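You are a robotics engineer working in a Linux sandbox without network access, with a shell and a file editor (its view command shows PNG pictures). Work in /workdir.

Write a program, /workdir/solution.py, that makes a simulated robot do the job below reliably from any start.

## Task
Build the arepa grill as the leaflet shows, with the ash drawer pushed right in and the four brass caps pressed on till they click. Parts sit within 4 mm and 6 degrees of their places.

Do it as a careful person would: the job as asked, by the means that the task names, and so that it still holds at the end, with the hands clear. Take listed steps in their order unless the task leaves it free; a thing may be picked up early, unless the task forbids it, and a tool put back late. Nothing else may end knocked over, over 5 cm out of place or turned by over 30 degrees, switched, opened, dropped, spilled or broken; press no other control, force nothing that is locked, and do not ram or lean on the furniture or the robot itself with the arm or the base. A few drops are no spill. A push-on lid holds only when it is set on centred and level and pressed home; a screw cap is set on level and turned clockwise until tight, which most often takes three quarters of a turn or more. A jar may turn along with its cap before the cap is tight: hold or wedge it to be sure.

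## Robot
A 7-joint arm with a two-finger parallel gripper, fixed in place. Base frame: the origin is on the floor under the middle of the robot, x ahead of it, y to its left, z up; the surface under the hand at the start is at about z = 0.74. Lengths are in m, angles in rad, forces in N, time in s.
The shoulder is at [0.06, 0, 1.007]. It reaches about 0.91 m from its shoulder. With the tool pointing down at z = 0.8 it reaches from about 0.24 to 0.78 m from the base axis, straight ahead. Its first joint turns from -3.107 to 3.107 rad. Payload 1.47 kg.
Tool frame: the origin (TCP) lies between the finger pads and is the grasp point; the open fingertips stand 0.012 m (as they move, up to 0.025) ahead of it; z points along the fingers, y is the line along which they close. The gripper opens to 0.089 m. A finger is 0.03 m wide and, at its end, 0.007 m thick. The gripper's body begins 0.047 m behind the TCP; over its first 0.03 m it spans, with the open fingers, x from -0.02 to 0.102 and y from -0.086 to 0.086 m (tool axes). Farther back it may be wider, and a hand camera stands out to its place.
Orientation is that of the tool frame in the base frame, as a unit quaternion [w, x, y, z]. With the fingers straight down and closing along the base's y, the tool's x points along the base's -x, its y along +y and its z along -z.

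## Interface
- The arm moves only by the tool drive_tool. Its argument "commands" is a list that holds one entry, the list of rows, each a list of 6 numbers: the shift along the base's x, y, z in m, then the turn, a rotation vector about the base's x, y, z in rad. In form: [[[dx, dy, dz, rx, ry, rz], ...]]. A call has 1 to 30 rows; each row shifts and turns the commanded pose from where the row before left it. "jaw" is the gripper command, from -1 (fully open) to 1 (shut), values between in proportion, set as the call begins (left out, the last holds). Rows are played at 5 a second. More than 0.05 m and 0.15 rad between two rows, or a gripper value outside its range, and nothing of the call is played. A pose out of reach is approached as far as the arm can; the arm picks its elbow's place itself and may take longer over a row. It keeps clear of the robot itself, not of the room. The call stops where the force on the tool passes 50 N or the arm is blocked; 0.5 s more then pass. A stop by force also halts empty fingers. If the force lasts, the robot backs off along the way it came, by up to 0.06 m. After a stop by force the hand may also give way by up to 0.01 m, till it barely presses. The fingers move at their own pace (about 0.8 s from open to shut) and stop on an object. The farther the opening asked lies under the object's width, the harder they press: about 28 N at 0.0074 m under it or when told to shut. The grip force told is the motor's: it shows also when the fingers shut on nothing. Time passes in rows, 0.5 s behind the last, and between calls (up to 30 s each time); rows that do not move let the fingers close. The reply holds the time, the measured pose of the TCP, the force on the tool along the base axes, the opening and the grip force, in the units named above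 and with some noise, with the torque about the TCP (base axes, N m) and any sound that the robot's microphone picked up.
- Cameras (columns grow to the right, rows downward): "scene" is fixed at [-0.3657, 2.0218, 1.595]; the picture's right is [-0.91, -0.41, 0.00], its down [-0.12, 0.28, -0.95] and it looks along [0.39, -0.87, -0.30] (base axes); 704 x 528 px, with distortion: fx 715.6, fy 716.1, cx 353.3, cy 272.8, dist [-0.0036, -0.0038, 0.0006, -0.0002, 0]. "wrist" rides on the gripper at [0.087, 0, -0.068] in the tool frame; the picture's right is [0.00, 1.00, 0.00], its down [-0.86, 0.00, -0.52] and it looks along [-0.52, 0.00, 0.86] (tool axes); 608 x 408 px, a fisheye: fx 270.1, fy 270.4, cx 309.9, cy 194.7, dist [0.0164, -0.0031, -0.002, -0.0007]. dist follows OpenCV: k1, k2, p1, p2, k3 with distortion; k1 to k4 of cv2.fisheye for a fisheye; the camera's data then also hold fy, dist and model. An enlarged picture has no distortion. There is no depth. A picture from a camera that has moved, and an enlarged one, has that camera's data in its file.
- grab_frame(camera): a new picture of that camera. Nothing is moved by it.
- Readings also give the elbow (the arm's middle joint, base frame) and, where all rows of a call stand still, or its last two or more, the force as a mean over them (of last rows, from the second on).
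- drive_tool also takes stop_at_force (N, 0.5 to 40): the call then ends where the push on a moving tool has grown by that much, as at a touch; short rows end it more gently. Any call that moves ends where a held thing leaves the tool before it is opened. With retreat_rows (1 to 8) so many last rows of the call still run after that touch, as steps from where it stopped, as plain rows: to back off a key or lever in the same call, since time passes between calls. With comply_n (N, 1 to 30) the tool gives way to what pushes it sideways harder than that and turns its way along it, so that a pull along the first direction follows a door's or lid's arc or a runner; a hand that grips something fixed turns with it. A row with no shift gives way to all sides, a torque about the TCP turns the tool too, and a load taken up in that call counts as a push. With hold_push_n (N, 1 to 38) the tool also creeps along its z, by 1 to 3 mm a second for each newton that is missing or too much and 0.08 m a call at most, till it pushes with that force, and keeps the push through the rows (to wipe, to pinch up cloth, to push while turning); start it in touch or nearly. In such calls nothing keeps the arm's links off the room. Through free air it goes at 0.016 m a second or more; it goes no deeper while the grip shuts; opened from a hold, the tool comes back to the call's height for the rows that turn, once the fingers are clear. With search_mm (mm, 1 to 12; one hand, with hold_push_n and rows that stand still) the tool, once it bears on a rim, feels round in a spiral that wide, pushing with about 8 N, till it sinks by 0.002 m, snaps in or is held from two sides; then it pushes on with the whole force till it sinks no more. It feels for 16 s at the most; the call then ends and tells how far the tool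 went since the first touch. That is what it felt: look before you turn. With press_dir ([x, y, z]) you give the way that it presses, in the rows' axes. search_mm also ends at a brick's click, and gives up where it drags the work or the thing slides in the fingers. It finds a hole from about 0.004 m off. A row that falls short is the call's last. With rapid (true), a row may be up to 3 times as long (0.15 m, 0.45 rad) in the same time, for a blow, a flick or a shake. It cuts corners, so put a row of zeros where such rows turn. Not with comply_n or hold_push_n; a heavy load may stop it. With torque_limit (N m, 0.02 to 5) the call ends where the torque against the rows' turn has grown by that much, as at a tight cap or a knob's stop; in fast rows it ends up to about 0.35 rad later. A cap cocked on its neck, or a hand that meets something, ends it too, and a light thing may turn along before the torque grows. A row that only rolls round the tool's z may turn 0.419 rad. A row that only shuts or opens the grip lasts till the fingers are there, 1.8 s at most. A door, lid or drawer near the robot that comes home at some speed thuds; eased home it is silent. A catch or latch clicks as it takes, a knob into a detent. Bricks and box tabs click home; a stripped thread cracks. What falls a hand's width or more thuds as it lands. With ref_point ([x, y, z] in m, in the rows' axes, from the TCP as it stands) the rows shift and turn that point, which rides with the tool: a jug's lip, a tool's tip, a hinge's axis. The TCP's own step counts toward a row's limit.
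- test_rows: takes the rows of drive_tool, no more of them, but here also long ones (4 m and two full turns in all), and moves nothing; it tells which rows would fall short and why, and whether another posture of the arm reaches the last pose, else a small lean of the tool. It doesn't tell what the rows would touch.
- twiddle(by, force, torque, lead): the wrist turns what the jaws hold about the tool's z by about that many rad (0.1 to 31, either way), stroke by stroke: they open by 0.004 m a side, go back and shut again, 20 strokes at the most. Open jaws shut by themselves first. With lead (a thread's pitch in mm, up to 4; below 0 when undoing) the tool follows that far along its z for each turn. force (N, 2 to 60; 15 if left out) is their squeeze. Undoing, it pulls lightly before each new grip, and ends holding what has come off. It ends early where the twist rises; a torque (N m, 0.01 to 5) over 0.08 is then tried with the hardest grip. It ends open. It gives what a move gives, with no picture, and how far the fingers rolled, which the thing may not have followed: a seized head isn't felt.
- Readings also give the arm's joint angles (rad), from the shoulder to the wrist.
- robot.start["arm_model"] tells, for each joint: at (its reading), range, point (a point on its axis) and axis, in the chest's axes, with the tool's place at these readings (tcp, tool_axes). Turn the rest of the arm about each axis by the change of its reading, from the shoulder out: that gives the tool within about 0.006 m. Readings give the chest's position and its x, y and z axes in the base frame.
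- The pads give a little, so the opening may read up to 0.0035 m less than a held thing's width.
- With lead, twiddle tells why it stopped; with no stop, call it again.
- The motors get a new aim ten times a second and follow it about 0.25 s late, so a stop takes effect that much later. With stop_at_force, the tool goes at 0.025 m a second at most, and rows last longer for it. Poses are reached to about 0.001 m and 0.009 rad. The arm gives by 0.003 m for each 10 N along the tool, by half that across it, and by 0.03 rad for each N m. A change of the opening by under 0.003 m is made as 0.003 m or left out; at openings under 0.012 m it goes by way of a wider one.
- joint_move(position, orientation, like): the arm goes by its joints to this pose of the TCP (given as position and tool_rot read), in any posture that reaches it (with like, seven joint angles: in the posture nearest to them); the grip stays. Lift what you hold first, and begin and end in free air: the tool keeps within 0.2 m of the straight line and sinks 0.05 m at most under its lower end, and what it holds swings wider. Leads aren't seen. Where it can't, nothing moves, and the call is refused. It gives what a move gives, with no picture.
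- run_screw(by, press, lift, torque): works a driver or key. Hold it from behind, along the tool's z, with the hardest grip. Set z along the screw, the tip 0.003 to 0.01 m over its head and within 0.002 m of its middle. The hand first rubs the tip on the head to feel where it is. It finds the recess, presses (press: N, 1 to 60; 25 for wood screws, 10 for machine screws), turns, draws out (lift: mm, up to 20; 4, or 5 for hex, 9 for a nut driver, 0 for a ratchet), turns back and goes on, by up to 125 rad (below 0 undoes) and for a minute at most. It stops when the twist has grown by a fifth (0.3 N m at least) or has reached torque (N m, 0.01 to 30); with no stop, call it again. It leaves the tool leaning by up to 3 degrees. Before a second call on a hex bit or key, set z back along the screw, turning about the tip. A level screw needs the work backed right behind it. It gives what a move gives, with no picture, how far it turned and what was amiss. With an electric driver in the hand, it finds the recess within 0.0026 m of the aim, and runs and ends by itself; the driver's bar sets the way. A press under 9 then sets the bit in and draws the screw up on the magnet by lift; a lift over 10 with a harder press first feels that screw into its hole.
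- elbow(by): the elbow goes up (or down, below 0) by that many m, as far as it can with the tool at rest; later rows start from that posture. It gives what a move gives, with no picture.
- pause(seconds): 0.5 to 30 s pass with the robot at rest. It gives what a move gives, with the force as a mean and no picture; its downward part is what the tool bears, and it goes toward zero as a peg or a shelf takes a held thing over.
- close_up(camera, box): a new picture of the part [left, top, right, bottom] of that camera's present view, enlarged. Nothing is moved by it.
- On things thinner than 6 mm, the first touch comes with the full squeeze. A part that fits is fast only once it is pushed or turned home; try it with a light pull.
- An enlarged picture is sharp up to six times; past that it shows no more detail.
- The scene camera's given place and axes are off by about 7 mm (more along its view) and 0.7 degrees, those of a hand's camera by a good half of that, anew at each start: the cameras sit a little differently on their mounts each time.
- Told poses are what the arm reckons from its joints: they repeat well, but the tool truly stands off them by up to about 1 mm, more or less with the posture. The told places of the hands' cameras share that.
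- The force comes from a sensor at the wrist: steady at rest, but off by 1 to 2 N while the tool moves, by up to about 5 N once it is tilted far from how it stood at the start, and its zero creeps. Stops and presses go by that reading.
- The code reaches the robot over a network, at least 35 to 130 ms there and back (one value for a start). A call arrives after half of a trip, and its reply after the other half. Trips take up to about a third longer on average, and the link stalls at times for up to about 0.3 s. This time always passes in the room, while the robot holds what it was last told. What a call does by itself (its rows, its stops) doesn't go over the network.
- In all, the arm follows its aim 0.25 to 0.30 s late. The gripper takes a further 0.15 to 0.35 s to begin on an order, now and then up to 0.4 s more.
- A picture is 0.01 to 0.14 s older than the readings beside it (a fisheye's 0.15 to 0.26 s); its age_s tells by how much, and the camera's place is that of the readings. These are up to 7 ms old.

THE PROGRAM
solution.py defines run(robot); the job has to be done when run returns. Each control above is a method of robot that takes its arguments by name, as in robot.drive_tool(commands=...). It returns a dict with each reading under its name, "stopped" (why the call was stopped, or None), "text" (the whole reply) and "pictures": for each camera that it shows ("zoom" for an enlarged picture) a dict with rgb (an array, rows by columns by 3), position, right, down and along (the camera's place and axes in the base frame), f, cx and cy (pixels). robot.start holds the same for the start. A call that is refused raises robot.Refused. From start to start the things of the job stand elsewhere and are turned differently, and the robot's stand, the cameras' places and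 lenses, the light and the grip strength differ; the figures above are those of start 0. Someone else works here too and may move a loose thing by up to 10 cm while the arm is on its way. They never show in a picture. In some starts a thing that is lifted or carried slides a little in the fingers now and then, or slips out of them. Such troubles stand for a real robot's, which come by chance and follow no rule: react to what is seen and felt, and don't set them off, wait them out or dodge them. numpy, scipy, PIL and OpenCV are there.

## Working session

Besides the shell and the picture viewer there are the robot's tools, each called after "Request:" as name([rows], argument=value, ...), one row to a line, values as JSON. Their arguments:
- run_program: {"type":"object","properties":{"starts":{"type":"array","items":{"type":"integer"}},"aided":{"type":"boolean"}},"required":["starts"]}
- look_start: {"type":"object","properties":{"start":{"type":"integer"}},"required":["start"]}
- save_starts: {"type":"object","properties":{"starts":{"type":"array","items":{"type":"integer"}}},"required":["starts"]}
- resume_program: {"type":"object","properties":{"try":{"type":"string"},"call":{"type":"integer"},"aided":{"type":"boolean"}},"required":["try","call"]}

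Start 0 reads:
clock: 0.0
position: [0.4122, 0.3397, 1.0813]
tool_rot: [0.0, 0.0, 1.0, 0.0]
wrist_force: [0.0, 0.0, 0.0]
wrist_torque: [0.0, 0.0, 0.0]
grip_width: 0.0888
finger_force: 0.1
joint angles: [0.738, 0.037, 0.03, 1.67, -0.002, 1.435, -2.374]
elbow: [0.106, 0.044, 1.2979]
chest position: [-0.0001, 0.0001, 1.0071]
chest axes: [[1.0, 0.0, 0.0], [0.0, 1.0, 0.0], [0.0, 0.0, 1.0]]
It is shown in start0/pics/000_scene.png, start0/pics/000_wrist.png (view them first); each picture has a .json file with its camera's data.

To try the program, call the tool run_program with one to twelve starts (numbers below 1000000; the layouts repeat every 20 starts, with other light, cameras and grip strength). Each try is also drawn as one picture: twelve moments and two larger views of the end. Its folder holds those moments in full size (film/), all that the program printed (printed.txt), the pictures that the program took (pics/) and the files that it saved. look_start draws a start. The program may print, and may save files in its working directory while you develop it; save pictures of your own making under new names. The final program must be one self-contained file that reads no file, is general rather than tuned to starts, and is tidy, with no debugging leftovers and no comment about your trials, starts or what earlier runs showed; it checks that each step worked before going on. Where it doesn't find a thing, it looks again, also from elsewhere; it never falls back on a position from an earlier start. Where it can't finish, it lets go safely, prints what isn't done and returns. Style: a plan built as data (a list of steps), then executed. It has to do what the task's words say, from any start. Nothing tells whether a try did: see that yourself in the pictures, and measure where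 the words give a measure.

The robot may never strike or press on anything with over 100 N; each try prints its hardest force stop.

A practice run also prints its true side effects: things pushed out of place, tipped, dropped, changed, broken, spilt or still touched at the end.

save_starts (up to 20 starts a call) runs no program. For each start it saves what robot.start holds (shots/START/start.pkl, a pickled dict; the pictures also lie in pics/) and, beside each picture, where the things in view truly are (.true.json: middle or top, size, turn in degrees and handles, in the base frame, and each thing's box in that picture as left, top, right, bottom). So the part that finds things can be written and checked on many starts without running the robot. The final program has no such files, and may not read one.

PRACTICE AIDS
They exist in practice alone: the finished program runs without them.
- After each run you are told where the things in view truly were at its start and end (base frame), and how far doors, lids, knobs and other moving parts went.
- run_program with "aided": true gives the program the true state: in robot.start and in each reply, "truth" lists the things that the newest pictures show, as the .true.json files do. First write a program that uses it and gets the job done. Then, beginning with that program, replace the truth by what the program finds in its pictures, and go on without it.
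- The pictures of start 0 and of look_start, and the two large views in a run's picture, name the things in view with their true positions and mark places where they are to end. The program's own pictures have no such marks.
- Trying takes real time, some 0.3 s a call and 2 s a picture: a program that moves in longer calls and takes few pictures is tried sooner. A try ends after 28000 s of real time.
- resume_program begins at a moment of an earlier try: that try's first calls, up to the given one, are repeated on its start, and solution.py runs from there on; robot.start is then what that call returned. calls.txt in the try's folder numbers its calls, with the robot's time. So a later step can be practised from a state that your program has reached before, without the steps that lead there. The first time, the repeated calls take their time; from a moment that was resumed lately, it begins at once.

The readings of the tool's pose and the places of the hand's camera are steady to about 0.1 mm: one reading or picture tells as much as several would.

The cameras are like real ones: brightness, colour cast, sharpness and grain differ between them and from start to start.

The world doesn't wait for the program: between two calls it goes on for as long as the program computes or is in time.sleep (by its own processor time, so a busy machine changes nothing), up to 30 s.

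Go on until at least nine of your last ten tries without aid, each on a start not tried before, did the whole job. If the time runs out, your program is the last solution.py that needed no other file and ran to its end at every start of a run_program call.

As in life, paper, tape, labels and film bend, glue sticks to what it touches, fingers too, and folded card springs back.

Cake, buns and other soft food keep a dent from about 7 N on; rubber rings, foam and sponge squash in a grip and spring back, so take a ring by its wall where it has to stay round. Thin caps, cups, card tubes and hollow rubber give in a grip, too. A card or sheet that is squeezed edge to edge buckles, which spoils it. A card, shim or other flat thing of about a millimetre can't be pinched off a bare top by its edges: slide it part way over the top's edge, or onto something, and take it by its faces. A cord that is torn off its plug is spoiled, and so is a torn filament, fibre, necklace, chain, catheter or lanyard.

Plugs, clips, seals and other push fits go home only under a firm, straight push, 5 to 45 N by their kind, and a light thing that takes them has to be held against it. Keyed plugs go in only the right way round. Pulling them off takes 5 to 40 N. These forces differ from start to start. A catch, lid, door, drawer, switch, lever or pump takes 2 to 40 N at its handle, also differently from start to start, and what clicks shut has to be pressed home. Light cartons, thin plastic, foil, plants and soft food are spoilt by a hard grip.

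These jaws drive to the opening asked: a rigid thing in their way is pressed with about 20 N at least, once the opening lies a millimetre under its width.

```bash
cd /workdir; ls -laR . | head -50; cat start0/pics/*.json; nproc; free -g; python3 -c "import cv2, numpy, scipy; print(cv2.__version__, numpy.__version__, scipy.__version__)"; python3 --version; pip list 2>/dev/null
```

```text
.:
total 16
drwxr-xr-x  4 agent agent 4096 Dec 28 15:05 .
drwxr-xr-x 22 root  root  4096 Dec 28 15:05 ..
drwxr-xr-x  2 agent agent 4096 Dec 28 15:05 pics
drwxr-xr-x  3 agent agent 4096 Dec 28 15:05 start0

./pics:
total 8
drwxr-xr-x 2 agent agent 4096 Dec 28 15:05 .
drwxr-xr-x 4 agent agent 4096 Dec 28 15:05 ..

./start0:
total 12
drwxr-xr-x 3 agent agent 4096 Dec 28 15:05 .
drwxr-xr-x 4 agent agent 4096 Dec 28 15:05 ..
drwxr-xr-x 2 agent agent 4096 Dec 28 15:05 pics

./start0/pics:
total 904
drwxr-xr-x 2 agent agent   4096 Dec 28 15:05 .
drwxr-xr-x 3 agent agent   4096 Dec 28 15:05 ..
-rw-r--r-- 1 agent agent    278 Jan  1  1970 000_scene.json
-rw-r--r-- 1 agent agent 520489 Jan  1  1970 000_scene.png
-rw-r--r-- 1 agent agent    273 Jan  1  1970 000_wrist.json
-rw-r--r-- 1 agent agent 384791 Jan  1  1970 000_wrist.png
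{"position": [-0.3657, 2.0218, 1.595], "right": [-0.9131, -0.4077, 0.0], "down": [-0.1239, 0.2776, -0.9527], "along": [0.3884, -0.8699, -0.304], "f": 715.6, "cx": 353.3, "cy": 272.8, "fy": 716.1, "dist": [-0.0036, -0.0038, 0.0006, -0.0002, 0], "model": "radial", "age_s": 0.074}{"position": [0.3254, 0.3396, 1.1484], "right": [-0.0014, 1.0, -0.0013], "down": [0.8561, 0.0018, 0.5169], "along": [0.5169, -0.0004, -0.8561], "f": 270.1, "cx": 309.9, "cy": 194.7, "fy": 270.4, "dist": [0.0164, -0.0031, -0.002, -0.0007], "model": "fisheye", "age_s": 0.23}2
               total        used        free      shared  buff/cache   available
Mem:               3           0           3           0           0           3
Swap:              0           0           0
4.12.0 2.3.5 1.16.1
Python 3.13.15
```

View /workdir/start0/pics/000_scene.png

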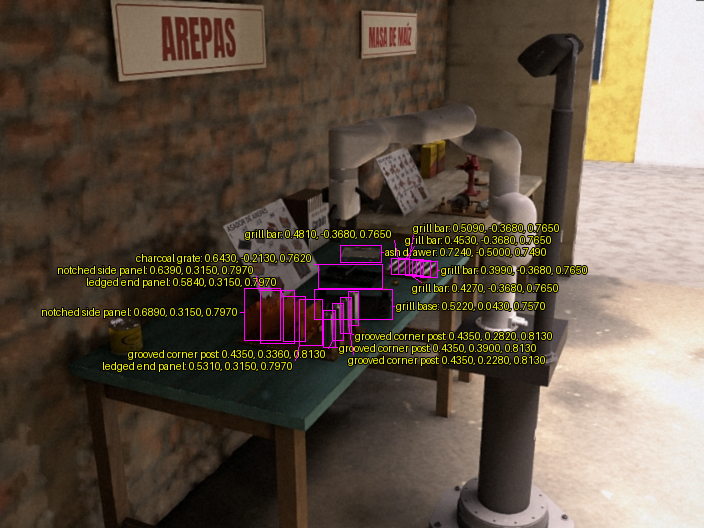

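View /workdir/start0/pics/000_wrist.png

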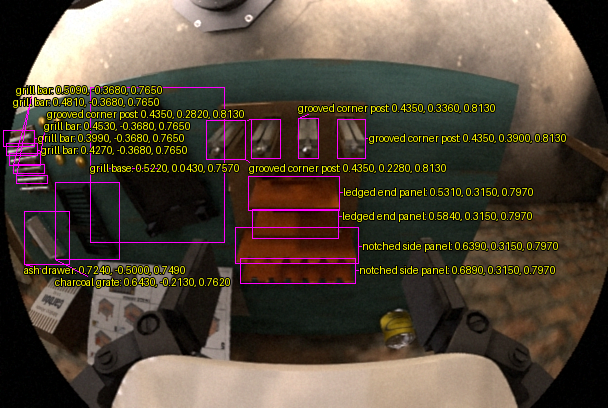

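Request:
save_starts(starts=[0,1,2,3,4,5,6,7,8,9,10,11,12,13,14,15,16,17,18,19])

```text
shots/0: start.pkl, pics/000_scene.true.json, pics/000_wrist.true.json
shots/1: start.pkl, pics/000_scene.true.json, pics/000_wrist.true.json
shots/2: start.pkl, pics/000_scene.true.json, pics/000_wrist.true.json
shots/3: start.pkl, pics/000_scene.true.json, pics/000_wrist.true.json
shots/4: start.pkl, pics/000_scene.true.json, pics/000_wrist.true.json
shots/5: start.pkl, pics/000_scene.true.json, pics/000_wrist.true.json
shots/6: start.pkl, pics/000_scene.true.json, pics/000_wrist.true.json
shots/7: start.pkl, pics/000_scene.true.json, pics/000_wrist.true.json
shots/8: start.pkl, pics/000_scene.true.json, pics/000_wrist.true.json
shots/9: start.pkl, pics/000_scene.true.json, pics/000_wrist.true.json
shots/10: start.pkl, pics/000_scene.true.json, pics/000_wrist.true.json
shots/11: start.pkl, pics/000_scene.true.json, pics/000_wrist.true.json
shots/12: start.pkl, pics/000_scene.true.json, pics/000_wrist.true.json
shots/13: start.pkl, pics/000_scene.true.json, pics/000_wrist.true.json
shots/14: start.pkl, pics/000_scene.true.json, pics/000_wrist.true.json
shots/15: start.pkl, pics/000_scene.true.json, pics/000_wrist.true.json
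shots/16: start.pkl, pics/000_scene.true.json, pics/000_wrist.true.json
shots/17: start.pkl, pics/000_scene.true.json, pics/000_wrist.true.json
shots/18: start.pkl, pics/000_scene.true.json, pics/000_wrist.true.json
shots/19: start.pkl, pics/000_scene.true.json, pics/000_wrist.true.json
```

```bash
cd /workdir; ls -R shots | head -40; cat shots/0/pics/*.true.json
```

```text
shots:
0
1
10
11
12
13
14
15
16
17
18
19
2
3
4
5
6
7
8
9

shots/0:
pics
start.pkl

shots/0/pics:
000_scene.json
000_scene.png
000_scene.true.json
000_wrist.json
000_wrist.png
000_wrist.true.json

shots/1:
pics
start.pkl

shots/1/pics:
000_scene.json
{"time_s": 0.0, "things": [{"name": "grill base", "centre": [0.522, 0.043, 0.757], "size": [0.25, 0.18, 0.034], "yaw": -161.0, "tilt": 0, "foot_top_z": [0.74, 0.774], "box": [314, 289, 392, 319]}, {"name": "grooved corner post", "centre": [0.435, 0.39, 0.813], "size": [0.022, 0.022, 0.123], "yaw": -90.0, "tilt": 0, "foot_top_z": [0.752, 0.875], "box": [323, 310, 335, 347]}, {"name": "grooved corner post", "centre": [0.435, 0.336, 0.813], "size": [0.022, 0.022, 0.123], "yaw": -90.0, "tilt": 0, "foot_top_z": [0.752, 0.875], "box": [332, 303, 343, 340]}, {"name": "grooved corner post", "centre": [0.435, 0.282, 0.813], "size": [0.022, 0.022, 0.123], "yaw": -90.0, "tilt": 0, "foot_top_z": [0.752, 0.875], "box": [340, 297, 351, 333]}, {"name": "grooved corner post", "centre": [0.435, 0.228, 0.813], "size": [0.022, 0.022, 0.123], "yaw": -90.0, "tilt": 0, "foot_top_z": [0.752, 0.875], "box": [348, 291, 358, 325]}, {"name": "notched side panel", "centre": [0.689, 0.315, 0.797], "size": [0.199, 0.003, 0.094], "yaw": -90.0, "tilt": 1, "foot_top_z": [0.75, 0.844], "box": [244, 288, 280, 340]}, {"name": "ledged end panel", "centre": [0.584, 0.315, 0.797], "size": [0.129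, 0.019, 0.094], "yaw": -90.0, "tilt": 1, "foot_top_z": [0.75, 0.844], "box": [283, 296, 305, 341]}, {"name": "notched side panel", "centre": [0.639, 0.315, 0.797], "size": [0.199, 0.003, 0.094], "yaw": -90.0, "tilt": 1, "foot_top_z": [0.75, 0.844], "box": [260, 290, 294, 343]}, {"name": "ledged end panel", "centre": [0.531, 0.315, 0.797], "size": [0.129, 0.019, 0.094], "yaw": -90.0, "tilt": 1, "foot_top_z": [0.75, 0.844], "box": [299, 299, 322, 345]}, {"name": "ash drawer", "centre": [0.724, -0.5, 0.749], "size": [0.15, 0.158, 0.019], "yaw": 17.0, "tilt": 0, "foot_top_z": [0.74, 0.759], "box": [340, 245, 381, 262]}, {"name": "charcoal grate", "centre": [0.643, -0.213, 0.762], "size": [0.203, 0.112, 0.044], "yaw": 1.0, "tilt": 0, "foot_top_z": [0.74, 0.784], "box": [318, 264, 382, 288]}, {"name": "grill bar", "centre": [0.399, -0.368, 0.765], "size": [0.015, 0.16, 0.015], "yaw": 0.0, "tilt": 11, "foot_top_z": [0.756, 0.774], "box": [420, 261, 437, 277]}, {"name": "grill bar", "centre": [0.427, -0.368, 0.765], "size": [0.015, 0.16, 0.015], "yaw": 0.0, "tilt": 11, "foot_top_z": [0.756, 0.774], "box": [412, 260, 430, 276]}, {"name": "grill bar", "centre": [0.453, -0.368, 0.765], "size": [0.015, 0.16, 0.015], "yaw": 0.0, "tilt": 11, "foot_top_z": [0.756, 0.774], "box": [405, 259, 423, 275]}, {"name": "grill bar", "centre": [0.481, -0.368, 0.765], "size": [0.015, 0.16, 0.015], "yaw": 0.0, "tilt": 11, "foot_top_z": [0.756, 0.774], "box": [398, 259, 416, 274]}, {"name": "grill bar", "centre": [0.509, -0.368, 0.765], "size": [0.015, 0.16, 0.015], "yaw": 0.0, "tilt": 11, "foot_top_z": [0.756, 0.774], "box": [391, 258, 409, 274]}]}{"time_s": 0.0, "things": [{"name": "grill base", "centre": [0.522, 0.043, 0.757], "size": [0.25, 0.18, 0.034], "yaw": -161.0, "tilt": 0, "foot_top_z":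 [0.74, 0.774], "box": [90, 87, 224, 242]}, {"name": "grooved corner post", "centre": [0.435, 0.39, 0.813], "size": [0.022, 0.022, 0.123], "yaw": -90.0, "tilt": 0, "foot_top_z": [0.752, 0.875], "box": [337, 119, 365, 158]}, {"name": "grooved corner post", "centre": [0.435, 0.336, 0.813], "size": [0.022, 0.022, 0.123], "yaw": -90.0, "tilt": 0, "foot_top_z": [0.752, 0.875], "box": [298, 118, 318, 158]}, {"name": "grooved corner post", "centre": [0.435, 0.282, 0.813], "size": [0.022, 0.022, 0.123], "yaw": -90.0, "tilt": 0, "foot_top_z": [0.752, 0.875], "box": [251, 119, 280, 158]}, {"name": "grooved corner post", "centre": [0.435, 0.228, 0.813], "size": [0.022, 0.022, 0.123], "yaw": -90.0, "tilt": 0, "foot_top_z": [0.752, 0.875], "box": [206, 120, 245, 159]}, {"name": "notched side panel", "centre": [0.689, 0.315, 0.797], "size": [0.199, 0.003, 0.094], "yaw": -90.0, "tilt": 1, "foot_top_z": [0.75, 0.844], "box": [240, 258, 355, 283]}, {"name": "ledged end panel", "centre": [0.584, 0.315, 0.797], "size": [0.129, 0.019, 0.094], "yaw": -90.0, "tilt": 1, "foot_top_z": [0.75, 0.844], "box": [252, 209, 338, 238]}, {"name": "notched side panel", "centre": [0.639, 0.315, 0.797], "size": [0.199, 0.003, 0.094], "yaw": -90.0, "tilt": 1, "foot_top_z": [0.75, 0.844], "box": [235, 227, 358, 263]}, {"name": "ledged end panel", "centre": [0.531, 0.315, 0.797], "size": [0.129, 0.019, 0.094], "yaw": -90.0, "tilt": 1, "foot_top_z": [0.75, 0.844], "box": [248, 176, 339, 210]}, {"name": "ash drawer", "centre": [0.724, -0.5, 0.749], "size": [0.15, 0.158, 0.019], "yaw": 17.0, "tilt": 0, "foot_top_z": [0.74, 0.759], "box": [24, 211, 69, 264]}, {"name": "charcoal grate", "centre": [0.643, -0.213, 0.762], "size": [0.203, 0.112, 0.044], "yaw": 1.0, "tilt": 0, "foot_top_z": [0.74, 0.784], "box": [55,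 182, 119, 259]}, {"name": "grill bar", "centre": [0.399, -0.368, 0.765], "size": [0.015, 0.16, 0.015], "yaw": 0.0, "tilt": 11, "foot_top_z": [0.756, 0.774], "box": [3, 130, 34, 146]}, {"name": "grill bar", "centre": [0.427, -0.368, 0.765], "size": [0.015, 0.16, 0.015], "yaw": 0.0, "tilt": 11, "foot_top_z": [0.756, 0.774], "box": [6, 143, 37, 155]}, {"name": "grill bar", "centre": [0.453, -0.368, 0.765], "size": [0.015, 0.16, 0.015], "yaw": 0.0, "tilt": 11, "foot_top_z": [0.756, 0.774], "box": [9, 153, 40, 165]}, {"name": "grill bar", "centre": [0.481, -0.368, 0.765], "size": [0.015, 0.16, 0.015], "yaw": 0.0, "tilt": 11, "foot_top_z": [0.756, 0.774], "box": [13, 164, 44, 173]}, {"name": "grill bar", "centre": [0.509, -0.368, 0.765], "size": [0.015, 0.16, 0.015], "yaw": 0.0, "tilt": 11, "foot_top_z": [0.756, 0.774], "box": [16, 175, 47, 183]}]}
```

```bash
cd /workdir; cat > show.py <<'E'
import json,sys,pickle
for s in range(20):
    seen={}
    for c in ('scene','wrist'):
        for t in json.load(open(f'shots/{s}/pics/000_{c}.true.json'))['things']:
            seen[(t['name'],tuple(t['centre']))]=t
    st=pickle.load(open(f'shots/{s}/start.pkl','rb'))
    print('==',s,st['position'],st['chest position'], st['pictures']['scene']['position'])
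    by={}
    for k,t in seen.items(): by.setdefault(t['name'],[]).append(t)
    for n,l in by.items():
        print('  ',n[:12],l[0]['size'],l[0]['foot_top_z'],' '.join(f"({t['centre'][0]},{t['centre'][1]},{t['yaw']:.0f})" for t in l))
E
python3 show.py | head -64; python3 -c "
import pickle
s=pickle.load(open('shots/0/start.pkl','rb'))
for k,v in s.items():
    if k!='pictures': print(k,v)
print({k:(v if k!='rgb' else v.shape) for k,v in s['pictures']['wrist'].items()})
"
```

```text
== 0 [0.4122, 0.3397, 1.0813] [-0.0001, 0.0001, 1.0071] [-0.3657  2.0218  1.595 ]
   grill base [0.25, 0.18, 0.034] [0.74, 0.774] (0.522,0.043,-161)
   grooved corn [0.022, 0.022, 0.123] [0.752, 0.875] (0.435,0.39,-90) (0.435,0.336,-90) (0.435,0.282,-90) (0.435,0.228,-90)
   notched side [0.199, 0.003, 0.094] [0.75, 0.844] (0.689,0.315,-90) (0.639,0.315,-90)
   ledged end p [0.129, 0.019, 0.094] [0.75, 0.844] (0.584,0.315,-90) (0.531,0.315,-90)
   ash drawer [0.15, 0.158, 0.019] [0.74, 0.759] (0.724,-0.5,17)
   charcoal gra [0.203, 0.112, 0.044] [0.74, 0.784] (0.643,-0.213,1)
   grill bar [0.015, 0.16, 0.015] [0.756, 0.774] (0.399,-0.368,0) (0.427,-0.368,0) (0.453,-0.368,0) (0.481,-0.368,0) (0.509,-0.368,0)
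== 1 [0.4628, -0.0107, 1.0155] [-0.0001, -0.0002, 1.0071] [-0.6976  2.263   2.0589]
   grill base [0.25, 0.18, 0.034] [0.74, 0.774] (0.617,-0.081,103)
   grooved corn [0.022, 0.022, 0.123] [0.752, 0.875] (0.485,0.29,-90) (0.485,0.236,-90) (0.485,0.182,-90) (0.485,0.128,-90)
   notched side [0.199, 0.003, 0.094] [0.75, 0.844] (0.739,0.215,-90) (0.689,0.215,-90)
   ledged end p [0.129, 0.019, 0.094] [0.75, 0.844] (0.634,0.215,-90) (0.581,0.215,-90)
   ash drawer [0.15, 0.158, 0.019] [0.74, 0.759] (0.747,-0.527,50)
   charcoal gra [0.203, 0.112, 0.044] [0.74, 0.784] (0.691,-0.304,0)
   grill bar [0.015, 0.16, 0.015] [0.756, 0.774] (0.449,-0.468,0) (0.477,-0.468,0) (0.503,-0.468,0) (0.531,-0.468,0) (0.559,-0.468,0)
== 2 [0.4537, 0.0924, 1.0157] [-0.0, -0.0002, 1.007] [0.1475 0.7965 1.3629]
   grill base [0.25, 0.18, 0.034] [0.74, 0.774] (0.606,-0.088,91)
   grooved corn [0.022, 0.022, 0.123] [0.752, 0.875] (0.385,0.29,-90) (0.385,0.236,-90) (0.385,0.182,-90) (0.385,0.128,-90)
   notched side [0.199, 0.003, 0.094] [0.75, 0.844] (0.639,0.215,-90) (0.589,0.215,-90)
   ledged end p [0.129, 0.019, 0.094] [0.75, 0.844] (0.534,0.215,-90) (0.481,0.215,-90)
   ash drawer [0.15, 0.158, 0.019] [0.74, 0.759] (0.67,-0.539,-152)
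   charcoal gra [0.203, 0.112, 0.044] [0.74, 0.784] (0.584,-0.309,1)
   grill bar [0.015, 0.16, 0.015] [0.756, 0.774] (0.349,-0.468,0) (0.377,-0.468,0) (0.403,-0.468,0) (0.431,-0.468,0) (0.459,-0.468,0)
== 3 [0.2929, -0.3562, 1.084] [-0.0, 0.0002, 1.007] [0.042  1.1439 1.4683]
   grill base [0.25, 0.18, 0.034] [0.74, 0.774] (0.566,-0.021,-153)
   grooved corn [0.022, 0.022, 0.123] [0.752, 0.875] (0.435,0.34,-90) (0.435,0.286,-90) (0.435,0.232,-90) (0.435,0.178,-90)
   notched side [0.199, 0.003, 0.094] [0.75, 0.844] (0.689,0.265,-90) (0.639,0.265,-90)
   ledged end p [0.129, 0.019, 0.094] [0.75, 0.844] (0.584,0.265,-90) (0.531,0.265,-90)
   ash drawer [0.15, 0.158, 0.019] [0.74, 0.759] (0.804,-0.43,-100)
   charcoal gra [0.203, 0.112, 0.044] [0.74, 0.784] (0.637,-0.248,-8)
   grill bar [0.015, 0.16, 0.015] [0.756, 0.774] (0.399,-0.418,0) (0.427,-0.418,0) (0.453,-0.418,0) (0.481,-0.418,0) (0.509,-0.418,0)
== 4 [0.2796, -0.2354, 1.0808] [-0.0, -0.0001, 1.0071] [-0.1844  2.1145  1.8468]
   grill base [0.25, 0.18, 0.034] [0.74, 0.774] (0.575,-0.02,-86)
   grooved corn [0.022, 0.022, 0.123] [0.752, 0.875] (0.385,0.34,-90) (0.385,0.286,-90) (0.385,0.232,-90) (0.385,0.178,-90)
   notched side [0.199, 0.003, 0.094] [0.75, 0.844] (0.639,0.265,-90) (0.589,0.265,-90)
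   ledged end p [0.129, 0.019, 0.094] [0.75, 0.844] (0.534,0.265,-90) (0.481,0.265,-90)
   ash drawer [0.15, 0.158, 0.019] [0.74, 0.759] (0.679,-0.445,-123)
   charcoal gra [0.203, 0.112, 0.044] [0.74, 0.784] (0.58,-0.254,4)
   grill bar [0.015, 0.16, 0.015] [0.756, 0.774] (0.349,-0.418,0) (0.377,-0.418,0) (0.403,-0.418,0) (0.431,-0.418,0) (0.459,-0.418,0)
== 5 [0.3329, -0.3112, 0.9883] [0.0, -0.0, 1.007] [-0.2135  1.2998  1.9737]
   grill base [0.25, 0.18, 0.034] [0.74, 0.774] (0.517,-0.074,179)
   grooved corn [0.022, 0.022, 0.123] [0.752, 0.875] (0.385,0.29,-90) (0.385,0.236,-90) (0.385,0.182,-90) (0.385,0.128,-90)
   notched side [0.199, 0.003, 0.094] [0.75, 0.844] (0.639,0.215,-90) (0.589,0.215,-90)
   ledged end p [0.129, 0.019, 0.094] [0.75, 0.844] (0.534,0.215,-90) (0.481,0.215,-90)
   ash drawer [0.15, 0.158, 0.019] [0.74, 0.759] (0.745,-0.493,128)
   charcoal gra [0.203, 0.112, 0.044] [0.74, 0.784] (0.59,-0.277,-18)
   grill bar [0.015, 0.16, 0.015] [0.756, 0.774] (0.349,-0.468,0) (0.377,-0.468,0) (0.403,-0.468,0) (0.431,-0.468,0) (0.459,-0.468,0)
== 6 [0.4185, -0.1977, 1.0182] [-0.0, -0.0001, 1.0073] [0.0553 0.6467 1.4572]
   grill base [0.25, 0.18, 0.034] [0.74, 0.774] (0.387,0.029,-88)
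   grooved corn [0.022, 0.022, 0.123] [0.752, 0.875] (0.385,0.39,-90) (0.385,0.336,-90) (0.385,0.282,-90) (0.385,0.228,-90)
   notched side [0.199, 0.003, 0.094] [0.75, 0.844] (0.639,0.315,-90) (0.589,0.315,-90)
   ledged end p [0.129, 0.019, 0.094] [0.75, 0.844] (0.534,0.315,-90) (0.481,0.315,-90)
   ash drawer [0.15, 0.158, 0.019] [0.74, 0.759] (0.633,-0.408,-5)
   charcoal gra [0.203, 0.112, 0.044] [0.74, 0.784] (0.623,-0.084,-84)
   grill bar [0.015, 0.16, 0.015] [0.756, 0.774] (0.349,-0.368,0) (0.377,-0.368,0) (0.403,-0.368,0) (0.431,-0.368,0) (0.459,-0.368,0)
== 7 [0.4444, -0.1298, 1.0398] [-0.0001, -0.0002, 1.007] [-0.3011  1.9207  1.6118]
   grill base [0.25, 0.18, 0.034] [0.74, 0.774] (0.612,-0.113,-137)
   grooved corn [0.022, 0.022, 0.123] [0.752, 0.875] (0.435,0.24,-90) (0.435,0.186,-90) (0.435,0.132,-90) (0.435,0.078,-90)
   notched side [0.199, 0.003, 0.094] [0.75, 0.844] (0.689,0.165,-90) (0.639,0.165,-90)
   ledged end p [0.129, 0.019, 0.094] [0.75, 0.844] (0.584,0.165,-90) (0.531,0.165,-90)
   ash drawer [0.15, 0.158, 0.019] [0.74, 0.759] (0.68,-0.571,-91)
   charcoal gra [0.203, 0.112, 0.044] [0.74, 0.784] (0.599,-0.343,1)
   grill bar [0.015, 0.16, 0.015] [0.756, 0.774] (0.399,-0.518,0) (0.427,-0.518,0) (0.453,-0.518,0) (0.481,-0.518,0) (0.509,-0.518,0)
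stopped None
text clock: 0.0
position: [0.4122, 0.3397, 1.0813]
tool_rot: [0.0, 0.0, 1.0, 0.0]
wrist_force: [0.0, 0.0, 0.0]
wrist_torque: [0.0, 0.0, 0.0]
grip_width: 0.0888
finger_force: 0.1
joint angles: [0.738, 0.037, 0.03, 1.67, -0.002, 1.435, -2.374]
elbow: [0.106, 0.044, 1.2979]
chest position: [-0.0001, 0.0001, 1.0071]
chest axes: [[1.0, 0.0, 0.0], [0.0, 1.0, 0.0], [0.0, 0.0, 1.0]]
clock 0.0
position [0.4122, 0.3397, 1.0813]
tool_rot [0.0, 0.0, 1.0, 0.0]
wrist_force [0.0, 0.0, 0.0]
wrist_torque [0.0, 0.0, 0.0]
grip_width 0.0888
finger_force 0.1
joint angles [0.738, 0.037, 0.03, 1.67, -0.002, 1.435, -2.374]
elbow [0.106, 0.044, 1.2979]
chest position [-0.0001, 0.0001, 1.0071]
chest axes [[1.0, 0.0, 0.0], [0.0, 1.0, 0.0], [0.0, 0.0, 1.0]]
arm_model {'at': [0.73793, 0.03735, 0.03002, 1.66958, -0.0014, 1.43449, -2.37365], 'range': [[-3.05433, 3.05433], [-2.02458, 2.05949], [-3.05433, 3.05433], [-0.05236, 3.15905], [-3.05433, 3.05433], [-1.65806, 3.10669], [-3.05433, 3.05433]], 'point': [[0.06, 0.0, 0.0], [0.06, 0.0, 0.0], [0.0681, 0.0074, 0.2928], [0.1058, 0.0438, 0.2908], [0.3575, 0.2868, 0.3211], [0.3575, 0.2868, 0.3211], [0.4122, 0.3396, 0.2241]], 'axis': [[0.0, 0.0, 1.0], [-0.6727, 0.7399, 0.0], [0.0276, 0.0251, 0.9993], [-0.6946, 0.7194, 0.0011], [0.7126, 0.6883, -0.1358], [-0.6948, 0.7192, -0.0003], [0.0003, -0.0002, -1.0]], 'slides': [False, False, False, False, False, False, False], 'tcp': [0.4123, 0.3396, 0.0743], 'tool_axes': [[-1.0, -0.0002, -0.0003], [-0.0002, 1.0, -0.0002], [0.0003, -0.0002, -1.0]]}
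{'position': array([0.3254, 0.3396, 1.1484]), 'right': array([-0.0014,  1.    , -0.0013]), 'down': array([0.8561, 0.0018, 0.5169]), 'along': array([ 5.169e-01, -4.000e-04, -8.561e-01]), 'f': 270.1, 'cx': 309.9, 'cy': 194.7, 'fy': 270.4, 'dist': array([ 0.0164, -0.0031, -0.002 , -0.0007]), 'model': 'fisheye', 'age_s': 0.23, 'rgb': (408, 608, 3)}
```

```bash
cd /workdir; python3 -c "
from PIL import Image
im=Image.new('RGB',(608*3,408*3))
for i in range(9):
    im.paste(Image.open(f'shots/{i}/pics/000_wrist.png'),((i%3)*608,(i//3)*408))
im.save('pics/m.png')
"
```

```text
(no output)
```

View /workdir/pics/m.png

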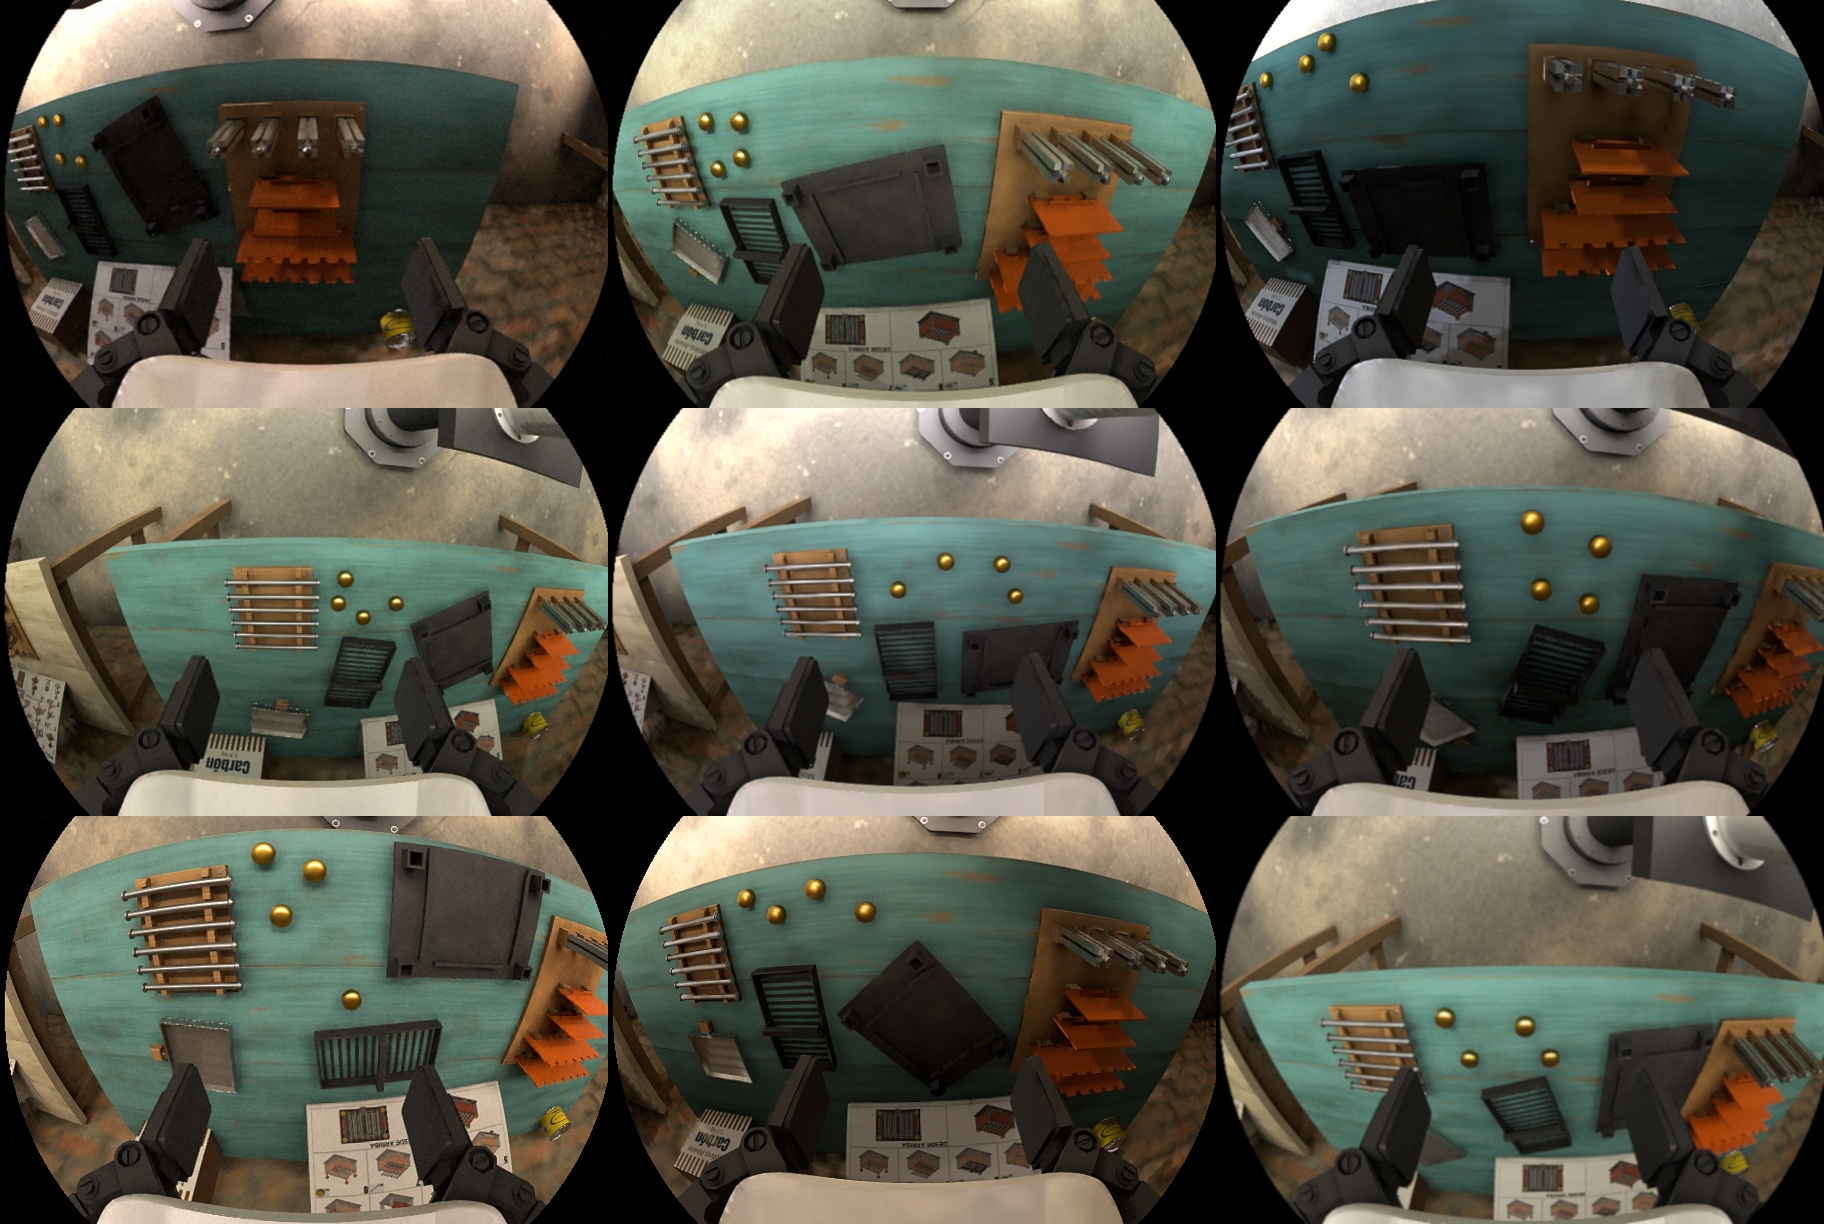

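```bash
cd /workdir; cat > show.py <<'E'
import json,sys,pickle,numpy as np
for s in range(20):
    seen={}
    for c in ('scene','wrist'):
        for t in json.load(open(f'shots/{s}/pics/000_{c}.true.json'))['things']:
            seen[(t['name'],tuple(t['centre']))]=t
    st=pickle.load(open(f'shots/{s}/start.pkl','rb'))
    by={}
    for k,t in seen.items(): by.setdefault(t['name'],[]).append(t)
    print(s,st['position'],' '.join(f"{n.split()[-1][:5]}{len(l)}({l[0]['centre'][0]},{l[0]['centre'][1]},{l[0]['yaw']:.0f})" for n,l in by.items() if 'panel' not in n), by['grill base'][0]['foot_top_z'], 'r=%.2f'%np.hypot(by['ash drawer'][0]['centre'][0]-.06,by['ash drawer'][0]['centre'][1]) if 'ash drawer' in by else '')
E
python3 show.py
cat > solution.py <<'E'
import numpy as np, pickle
from scipy.spatial.transform import Rotation as Rot
def Rq(q): return Rot.from_quat([q[1],q[2],q[3],q[0]]).as_matrix()
def qR(R):
    q=Rot.from_matrix(R).as_quat(); return [q[3],q[0],q[1],q[2]]
D=np.diag([-1.,1,-1])
def run(robot):
    st=[robot.start]
    print(robot.start.get('truth'))
    def go(p,R):
        p0=np.array(st[0]['position']);R0=Rq(st[0]['tool_rot'])
        d=np.array(p)-p0; w=Rot.from_matrix(R@R0.T).as_rotvec()
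        n=int(max(np.linalg.norm(d)/.045,np.linalg.norm(w)/.14))+1
        st[0]=robot.drive_tool(commands=[[list(np.r_[d,w]/n)]*n])
        print(st[0]['text'], list(st[0]['pictures']))
    go([0.66,0.0,1.08],D)
    go([0.70,0.0,1.05],Rot.from_euler('y',-10,degrees=True).as_matrix()@D)
    robot.pause(seconds=0.5)
    r=robot.grab_frame(camera='wrist'); print(r['text'],r.keys())
    for box in ([154,60,454,300],[200,60,400,200],[200,150,400,290]):
        r=robot.close_up(camera='wrist',box=box); print(r['text'],{k:(v if k!='rgb' else v.shape) for k,v in r['pictures']['zoom'].items()})
E
```

```text
0 [0.4122, 0.3397, 1.0813] base1(0.522,0.043,-161) post4(0.435,0.39,-90) drawe1(0.724,-0.5,17) grate1(0.643,-0.213,1) bar5(0.399,-0.368,0) [0.74, 0.774] r=0.83
1 [0.4628, -0.0107, 1.0155] base1(0.617,-0.081,103) post4(0.485,0.29,-90) drawe1(0.747,-0.527,50) grate1(0.691,-0.304,0) bar5(0.449,-0.468,0) [0.74, 0.774] r=0.87
2 [0.4537, 0.0924, 1.0157] base1(0.606,-0.088,91) post4(0.385,0.29,-90) drawe1(0.67,-0.539,-152) grate1(0.584,-0.309,1) bar5(0.349,-0.468,0) [0.74, 0.774] r=0.81
3 [0.2929, -0.3562, 1.084] base1(0.566,-0.021,-153) post4(0.435,0.34,-90) drawe1(0.804,-0.43,-100) grate1(0.637,-0.248,-8) bar5(0.399,-0.418,0) [0.74, 0.774] r=0.86
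4 [0.2796, -0.2354, 1.0808] base1(0.575,-0.02,-86) post4(0.385,0.34,-90) drawe1(0.679,-0.445,-123) grate1(0.58,-0.254,4) bar5(0.349,-0.418,0) [0.74, 0.774] r=0.76
5 [0.3329, -0.3112, 0.9883] base1(0.517,-0.074,179) post4(0.385,0.29,-90) drawe1(0.745,-0.493,128) grate1(0.59,-0.277,-18) bar5(0.349,-0.468,0) [0.74, 0.774] r=0.84
6 [0.4185, -0.1977, 1.0182] base1(0.387,0.029,-88) post4(0.385,0.39,-90) drawe1(0.633,-0.408,-5) grate1(0.623,-0.084,-84) bar5(0.349,-0.368,0) [0.74, 0.774] r=0.70
7 [0.4444, -0.1298, 1.0398] base1(0.612,-0.113,-137) post4(0.435,0.24,-90) drawe1(0.68,-0.571,-91) grate1(0.599,-0.343,1) bar5(0.399,-0.518,0) [0.74, 0.774] r=0.84
8 [0.24, -0.2721, 0.9878] base1(0.49,-0.055,-175) post4(0.385,0.24,-90) drawe1(0.693,-0.515,-57) grate1(0.575,-0.264,18) bar5(0.349,-0.518,0) [0.74, 0.774] r=0.82
9 [0.4485, 0.1138, 1.028] base1(0.641,0.012,14) post4(0.485,0.39,-90) drawe1(0.803,-0.429,119) grate1(0.672,-0.207,1) bar5(0.449,-0.368,0) [0.74, 0.774] r=0.86
10 [0.463, 0.0149, 1.032] base1(0.552,0.105,-24) post4(0.435,0.44,-90) drawe1(0.677,-0.339,106) grate1(0.649,-0.138,-18) bar5(0.399,-0.318,0) [0.74, 0.774] r=0.70
11 [0.4539, 0.2813, 0.9981] base1(0.61,0.035,55) post4(0.435,0.39,-90) drawe1(0.79,-0.434,86) grate1(0.622,-0.202,-1) bar5(0.399,-0.368,0) [0.74, 0.774] r=0.85
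12 [0.1747, -0.3447, 1.0033] base1(0.531,-0.077,-135) post4(0.385,0.29,-90) drawe1(0.674,-0.531,55) grate1(0.565,-0.315,0) bar5(0.349,-0.468,0) [0.74, 0.774] r=0.81
13 [0.3694, 0.1734, 1.0414] base1(0.66,-0.035,167) post4(0.535,0.34,-90) drawe1(0.777,-0.49,123) grate1(0.727,-0.242,-1) bar5(0.499,-0.418,0) [0.74, 0.774] r=0.87
14 [0.4355, -0.1558, 1.0088] base1(0.53,-0.059,-89) post4(0.385,0.29,-90) drawe1(0.757,-0.491,-21) grate1(0.571,-0.301,7) bar5(0.349,-0.468,0) [0.74, 0.774] r=0.85
15 [0.3956, -0.2135, 1.059] base1(0.688,0.083,-167) post4(0.535,0.44,-90) drawe1(0.808,-0.439,167) grate1(0.735,-0.137,14) bar5(0.499,-0.318,0) [0.74, 0.774] r=0.87
16 [0.4072, 0.2198, 1.0651] base1(0.519,0.028,5) post4(0.385,0.34,-90) drawe1(0.712,-0.455,82) grate1(0.572,-0.181,22) bar5(0.349,-0.418,0) [0.74, 0.774] r=0.80
17 [0.4152, 0.2023, 1.0176] base1(0.591,0.014,-19) post4(0.435,0.34,-90) drawe1(0.69,-0.388,-80) grate1(0.635,-0.193,1) bar5(0.399,-0.418,0) [0.74, 0.774] r=0.74
18 [0.246, -0.3251, 1.0311] base1(0.704,-0.039,106) post4(0.535,0.34,-90) drawe1(0.808,-0.428,-97) grate1(0.699,-0.258,-1) bar5(0.499,-0.418,0) [0.74, 0.774] r=0.86
19 [0.3785, 0.1438, 1.0927] base1(0.492,0.022,-71) post4(0.435,0.39,-90) drawe1(0.773,-0.402,79) grate1(0.605,-0.201,0) bar5(0.399,-0.368,0) [0.74, 0.774] r=0.82
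```

Request:
run_program(starts=[6], aided=true)

```text
start 6: the program ran to its end; ended at 6 s after 7 calls; force stops 0; side effects: none; picture: runs/002_start6/film.png
truly, at the start (base frame, m): grill base middle [0.387, 0.029, 0.757], turned -88.0 degrees; grooved corner post middle [0.385, 0.39, 0.813], turned -90.0 degrees; grooved corner post middle [0.385, 0.336, 0.813], turned -90.0 degrees; grooved corner post middle [0.385, 0.282, 0.813], turned -90.0 degrees; grooved corner post middle [0.385, 0.228, 0.813], turned -90.0 degrees; notched side panel middle [0.639, 0.315, 0.797], turned -90.0 degrees; ledged end panel middle [0.534, 0.315, 0.797], turned -90.0 degrees; notched side panel middle [0.589, 0.315, 0.797], turned -90.0 degrees; ledged end panel middle [0.481, 0.315, 0.797], turned -90.0 degrees; ash drawer middle [0.633, -0.408, 0.749], turned -5.0 degrees; charcoal grate middle [0.623, -0.084, 0.762], turned -84.0 degrees; grill bar middle [0.349, -0.368, 0.765], turned 0.0 degrees; grill bar middle [0.377, -0.368, 0.765], turned 0.0 degrees; grill bar middle [0.403, -0.368, 0.765], turned 0.0 degrees; grill bar middle [0.431, -0.368, 0.765], turned 0.0 degrees; grill bar middle [0.459, -0.368, 0.765], turned 0.0 degrees
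truly, at the end (base frame, m): grill base middle [0.387, 0.029, 0.757], turned -88.0 degrees; grooved corner post middle [0.385, 0.39, 0.813], turned -90.0 degrees; grooved corner post middle [0.385, 0.336, 0.813], turned -90.0 degrees; grooved corner post middle [0.385, 0.282, 0.813], turned -90.0 degrees; grooved corner post middle [0.385, 0.228, 0.813], turned -90.0 degrees; notched side panel middle [0.639, 0.315, 0.797], turned -90.0 degrees; ledged end panel middle [0.534, 0.315, 0.797], turned -90.0 degrees; notched side panel middle [0.589, 0.315, 0.797], turned -90.0 degrees; ledged end panel middle [0.481, 0.315, 0.797], turned -90.0 degrees; ash drawer middle [0.633, -0.408, 0.749], turned -5.0 degrees; charcoal grate middle [0.623, -0.084, 0.762], turned -84.0 degrees; grill bar middle [0.349, -0.368, 0.765], turned 0.0 degrees; grill bar middle [0.377, -0.368, 0.765], turned 0.0 degrees; grill bar middle [0.403, -0.368, 0.765], turned 0.0 degrees; grill bar middle [0.431, -0.368, 0.765], turned 0.0 degrees; grill bar middle [0.459, -0.368, 0.765], turned 0.0 degrees
, 'yaw': 0.0, 'tilt': 11, 'foot_top_z': [0.756, 0.774]}, {'name': 'grill bar', 'centre': [0.377, -0.368, 0.765], 'size': [0.015, 0.16, 0.015], 'yaw': 0.0, 'tilt': 11, 'foot_top_z': [0.756, 0.774]}, {'name': 'grill bar', 'centre': [0.403, -0.368, 0.765], 'size': [0.015, 0.16, 0.015], 'yaw': 0.0, 'tilt': 11, 'foot_top_z': [0.756, 0.774]}, {'name': 'grill bar', 'centre': [0.431, -0.368, 0.765], 'size': [0.015, 0.16, 0.015], 'yaw': 0.0, 'tilt': 11, 'foot_top_z': [0.756, 0.774]}, {'name': 'grill bar', 'centre': [0.459, -0.368, 0.765], 'size': [0.015, 0.16, 0.015], 'yaw': 0.0, 'tilt': 11, 'foot_top_z': [0.756, 0.774]}]
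clock: 3.0
position: [0.6594, -0.0012, 1.08]
tool_rot: [0.0, 0.001, 1.0, 0.0]
wrist_force: [0.1, 0.1, 0.1]
wrist_torque: [-0.01, 0.02, 0.0]
grip_width: 0.0888
finger_force: 0.2
joint angles: [0.202, 0.499, -0.325, 1.065, 0.154, 1.6, 3.061]
elbow: [0.2439, 0.021, 1.24]
joints allow a turn about the tool's z of: [0.0, -6.283]
chest position: [-0.0, -0.0001, 1.0073]
chest axes: [[1.0, 0.0, 0.0], [0.0, 1.0, 0.0], [0.0, 0.0, 1.0]] []
clock: 4.2
position: [0.6994, -0.0, 1.0494]
tool_rot: [0.087, 0.001, 0.996, 0.002]
wrist_force: [-0.3, 0.0, 0.2]
wrist_torque: [0.0, -0.04, -0.01]
grip_width: 0.0888
finger_force: 0.1
joint angles: [0.232, 0.454, -0.328, 1.272, 0.161, 1.264, 3.058]
elbow: [0.2318, 0.024, 1.249]
joints allow a turn about the tool's z of: [0.0, -6.283]
chest position: [-0.0, -0.0001, 1.0073]
chest axes: [[1.0, 0.0, 0.0], [0.0, 1.0, 0.0], [0.0, 0.0, 1.0]] []
taken dict_keys(['stopped', 'text', 'taken', 'truth', 'pictures'])
1.65 times; it has an f, cx and cy of its own {'position': array([ 6.0340e-01, -6.0000e-04,  1.1009e+00]), 'right': array([0.0023, 1.    , 0.0049]), 'down': array([ 0.7527, -0.005 ,  0.6584]), 'along': array([ 0.6584,  0.0021, -0.7527]), 'f': 446.5, 'cx': 318.9, 'cy': 338.1, 'age_s': 0.163, 'rgb': (608, 608, 3)}
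2.65 times; it has an f, cx and cy of its own {'position': array([ 6.034e-01, -6.000e-04,  1.101e+00]), 'right': array([0.0023, 1.    , 0.0049]), 'down': array([ 0.7527, -0.005 ,  0.6584]), 'along': array([ 0.6585,  0.0022, -0.7527]), 'f': 716.7, 'cx': 337.1, 'cy': 502.8, 'age_s': 0.169, 'rgb': (608, 608, 3)}
2.78 times; it has an f, cx and cy of its own {'position': array([ 6.034e-01, -6.000e-04,  1.101e+00]), 'right': array([0.0023, 1.    , 0.0049]), 'down': array([ 0.7526, -0.005 ,  0.6585]), 'along': array([ 0.6585,  0.0021, -0.7526]), 'f': 750.7, 'cx': 336.8, 'cy': 223.9, 'age_s': 0.166, 'rgb': (608, 608, 3)}
```

```bash
cd /workdir; ls -R runs/002_start6; cat runs/002_start6/calls.txt | cut -c1-200; python3 -c "
from PIL import Image
import glob
fs=sorted(glob.glob('runs/002_start6/pics/*zoom*.png'))
im=Image.new('RGB',(608*3,608))
for i,f in enumerate(fs): im.paste(Image.open(f).rotate(180),(i*608,0))
im.save('pics/m.png')"
```

```text
runs/002_start6:
calls.txt
film
film.png
pics
printed.txt
solution.py

runs/002_start6/film:
00_0s.png
01_0s.png
02_0s.png
03_5s.png
04_5s.png
05_5s.png
06_5s.png
07_5s.png
08_5s.png
09_6s.png
10_6s.png
11_6s.png

runs/002_start6/pics:
000_scene.json
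000_scene.png
000_wrist.json
000_wrist.png
005_wrist.json
005_wrist.png
006_zoom.json
006_zoom.png
007_zoom.json
007_zoom.png
008_zoom.json
008_zoom.png
1 3.0 s drive_tool
2 4.2 s drive_tool
3 5.3 s pause
4 5.4 s grab_frame
5 5.5 s close_up
6 5.7 s close_up
7 5.8 s close_up
```

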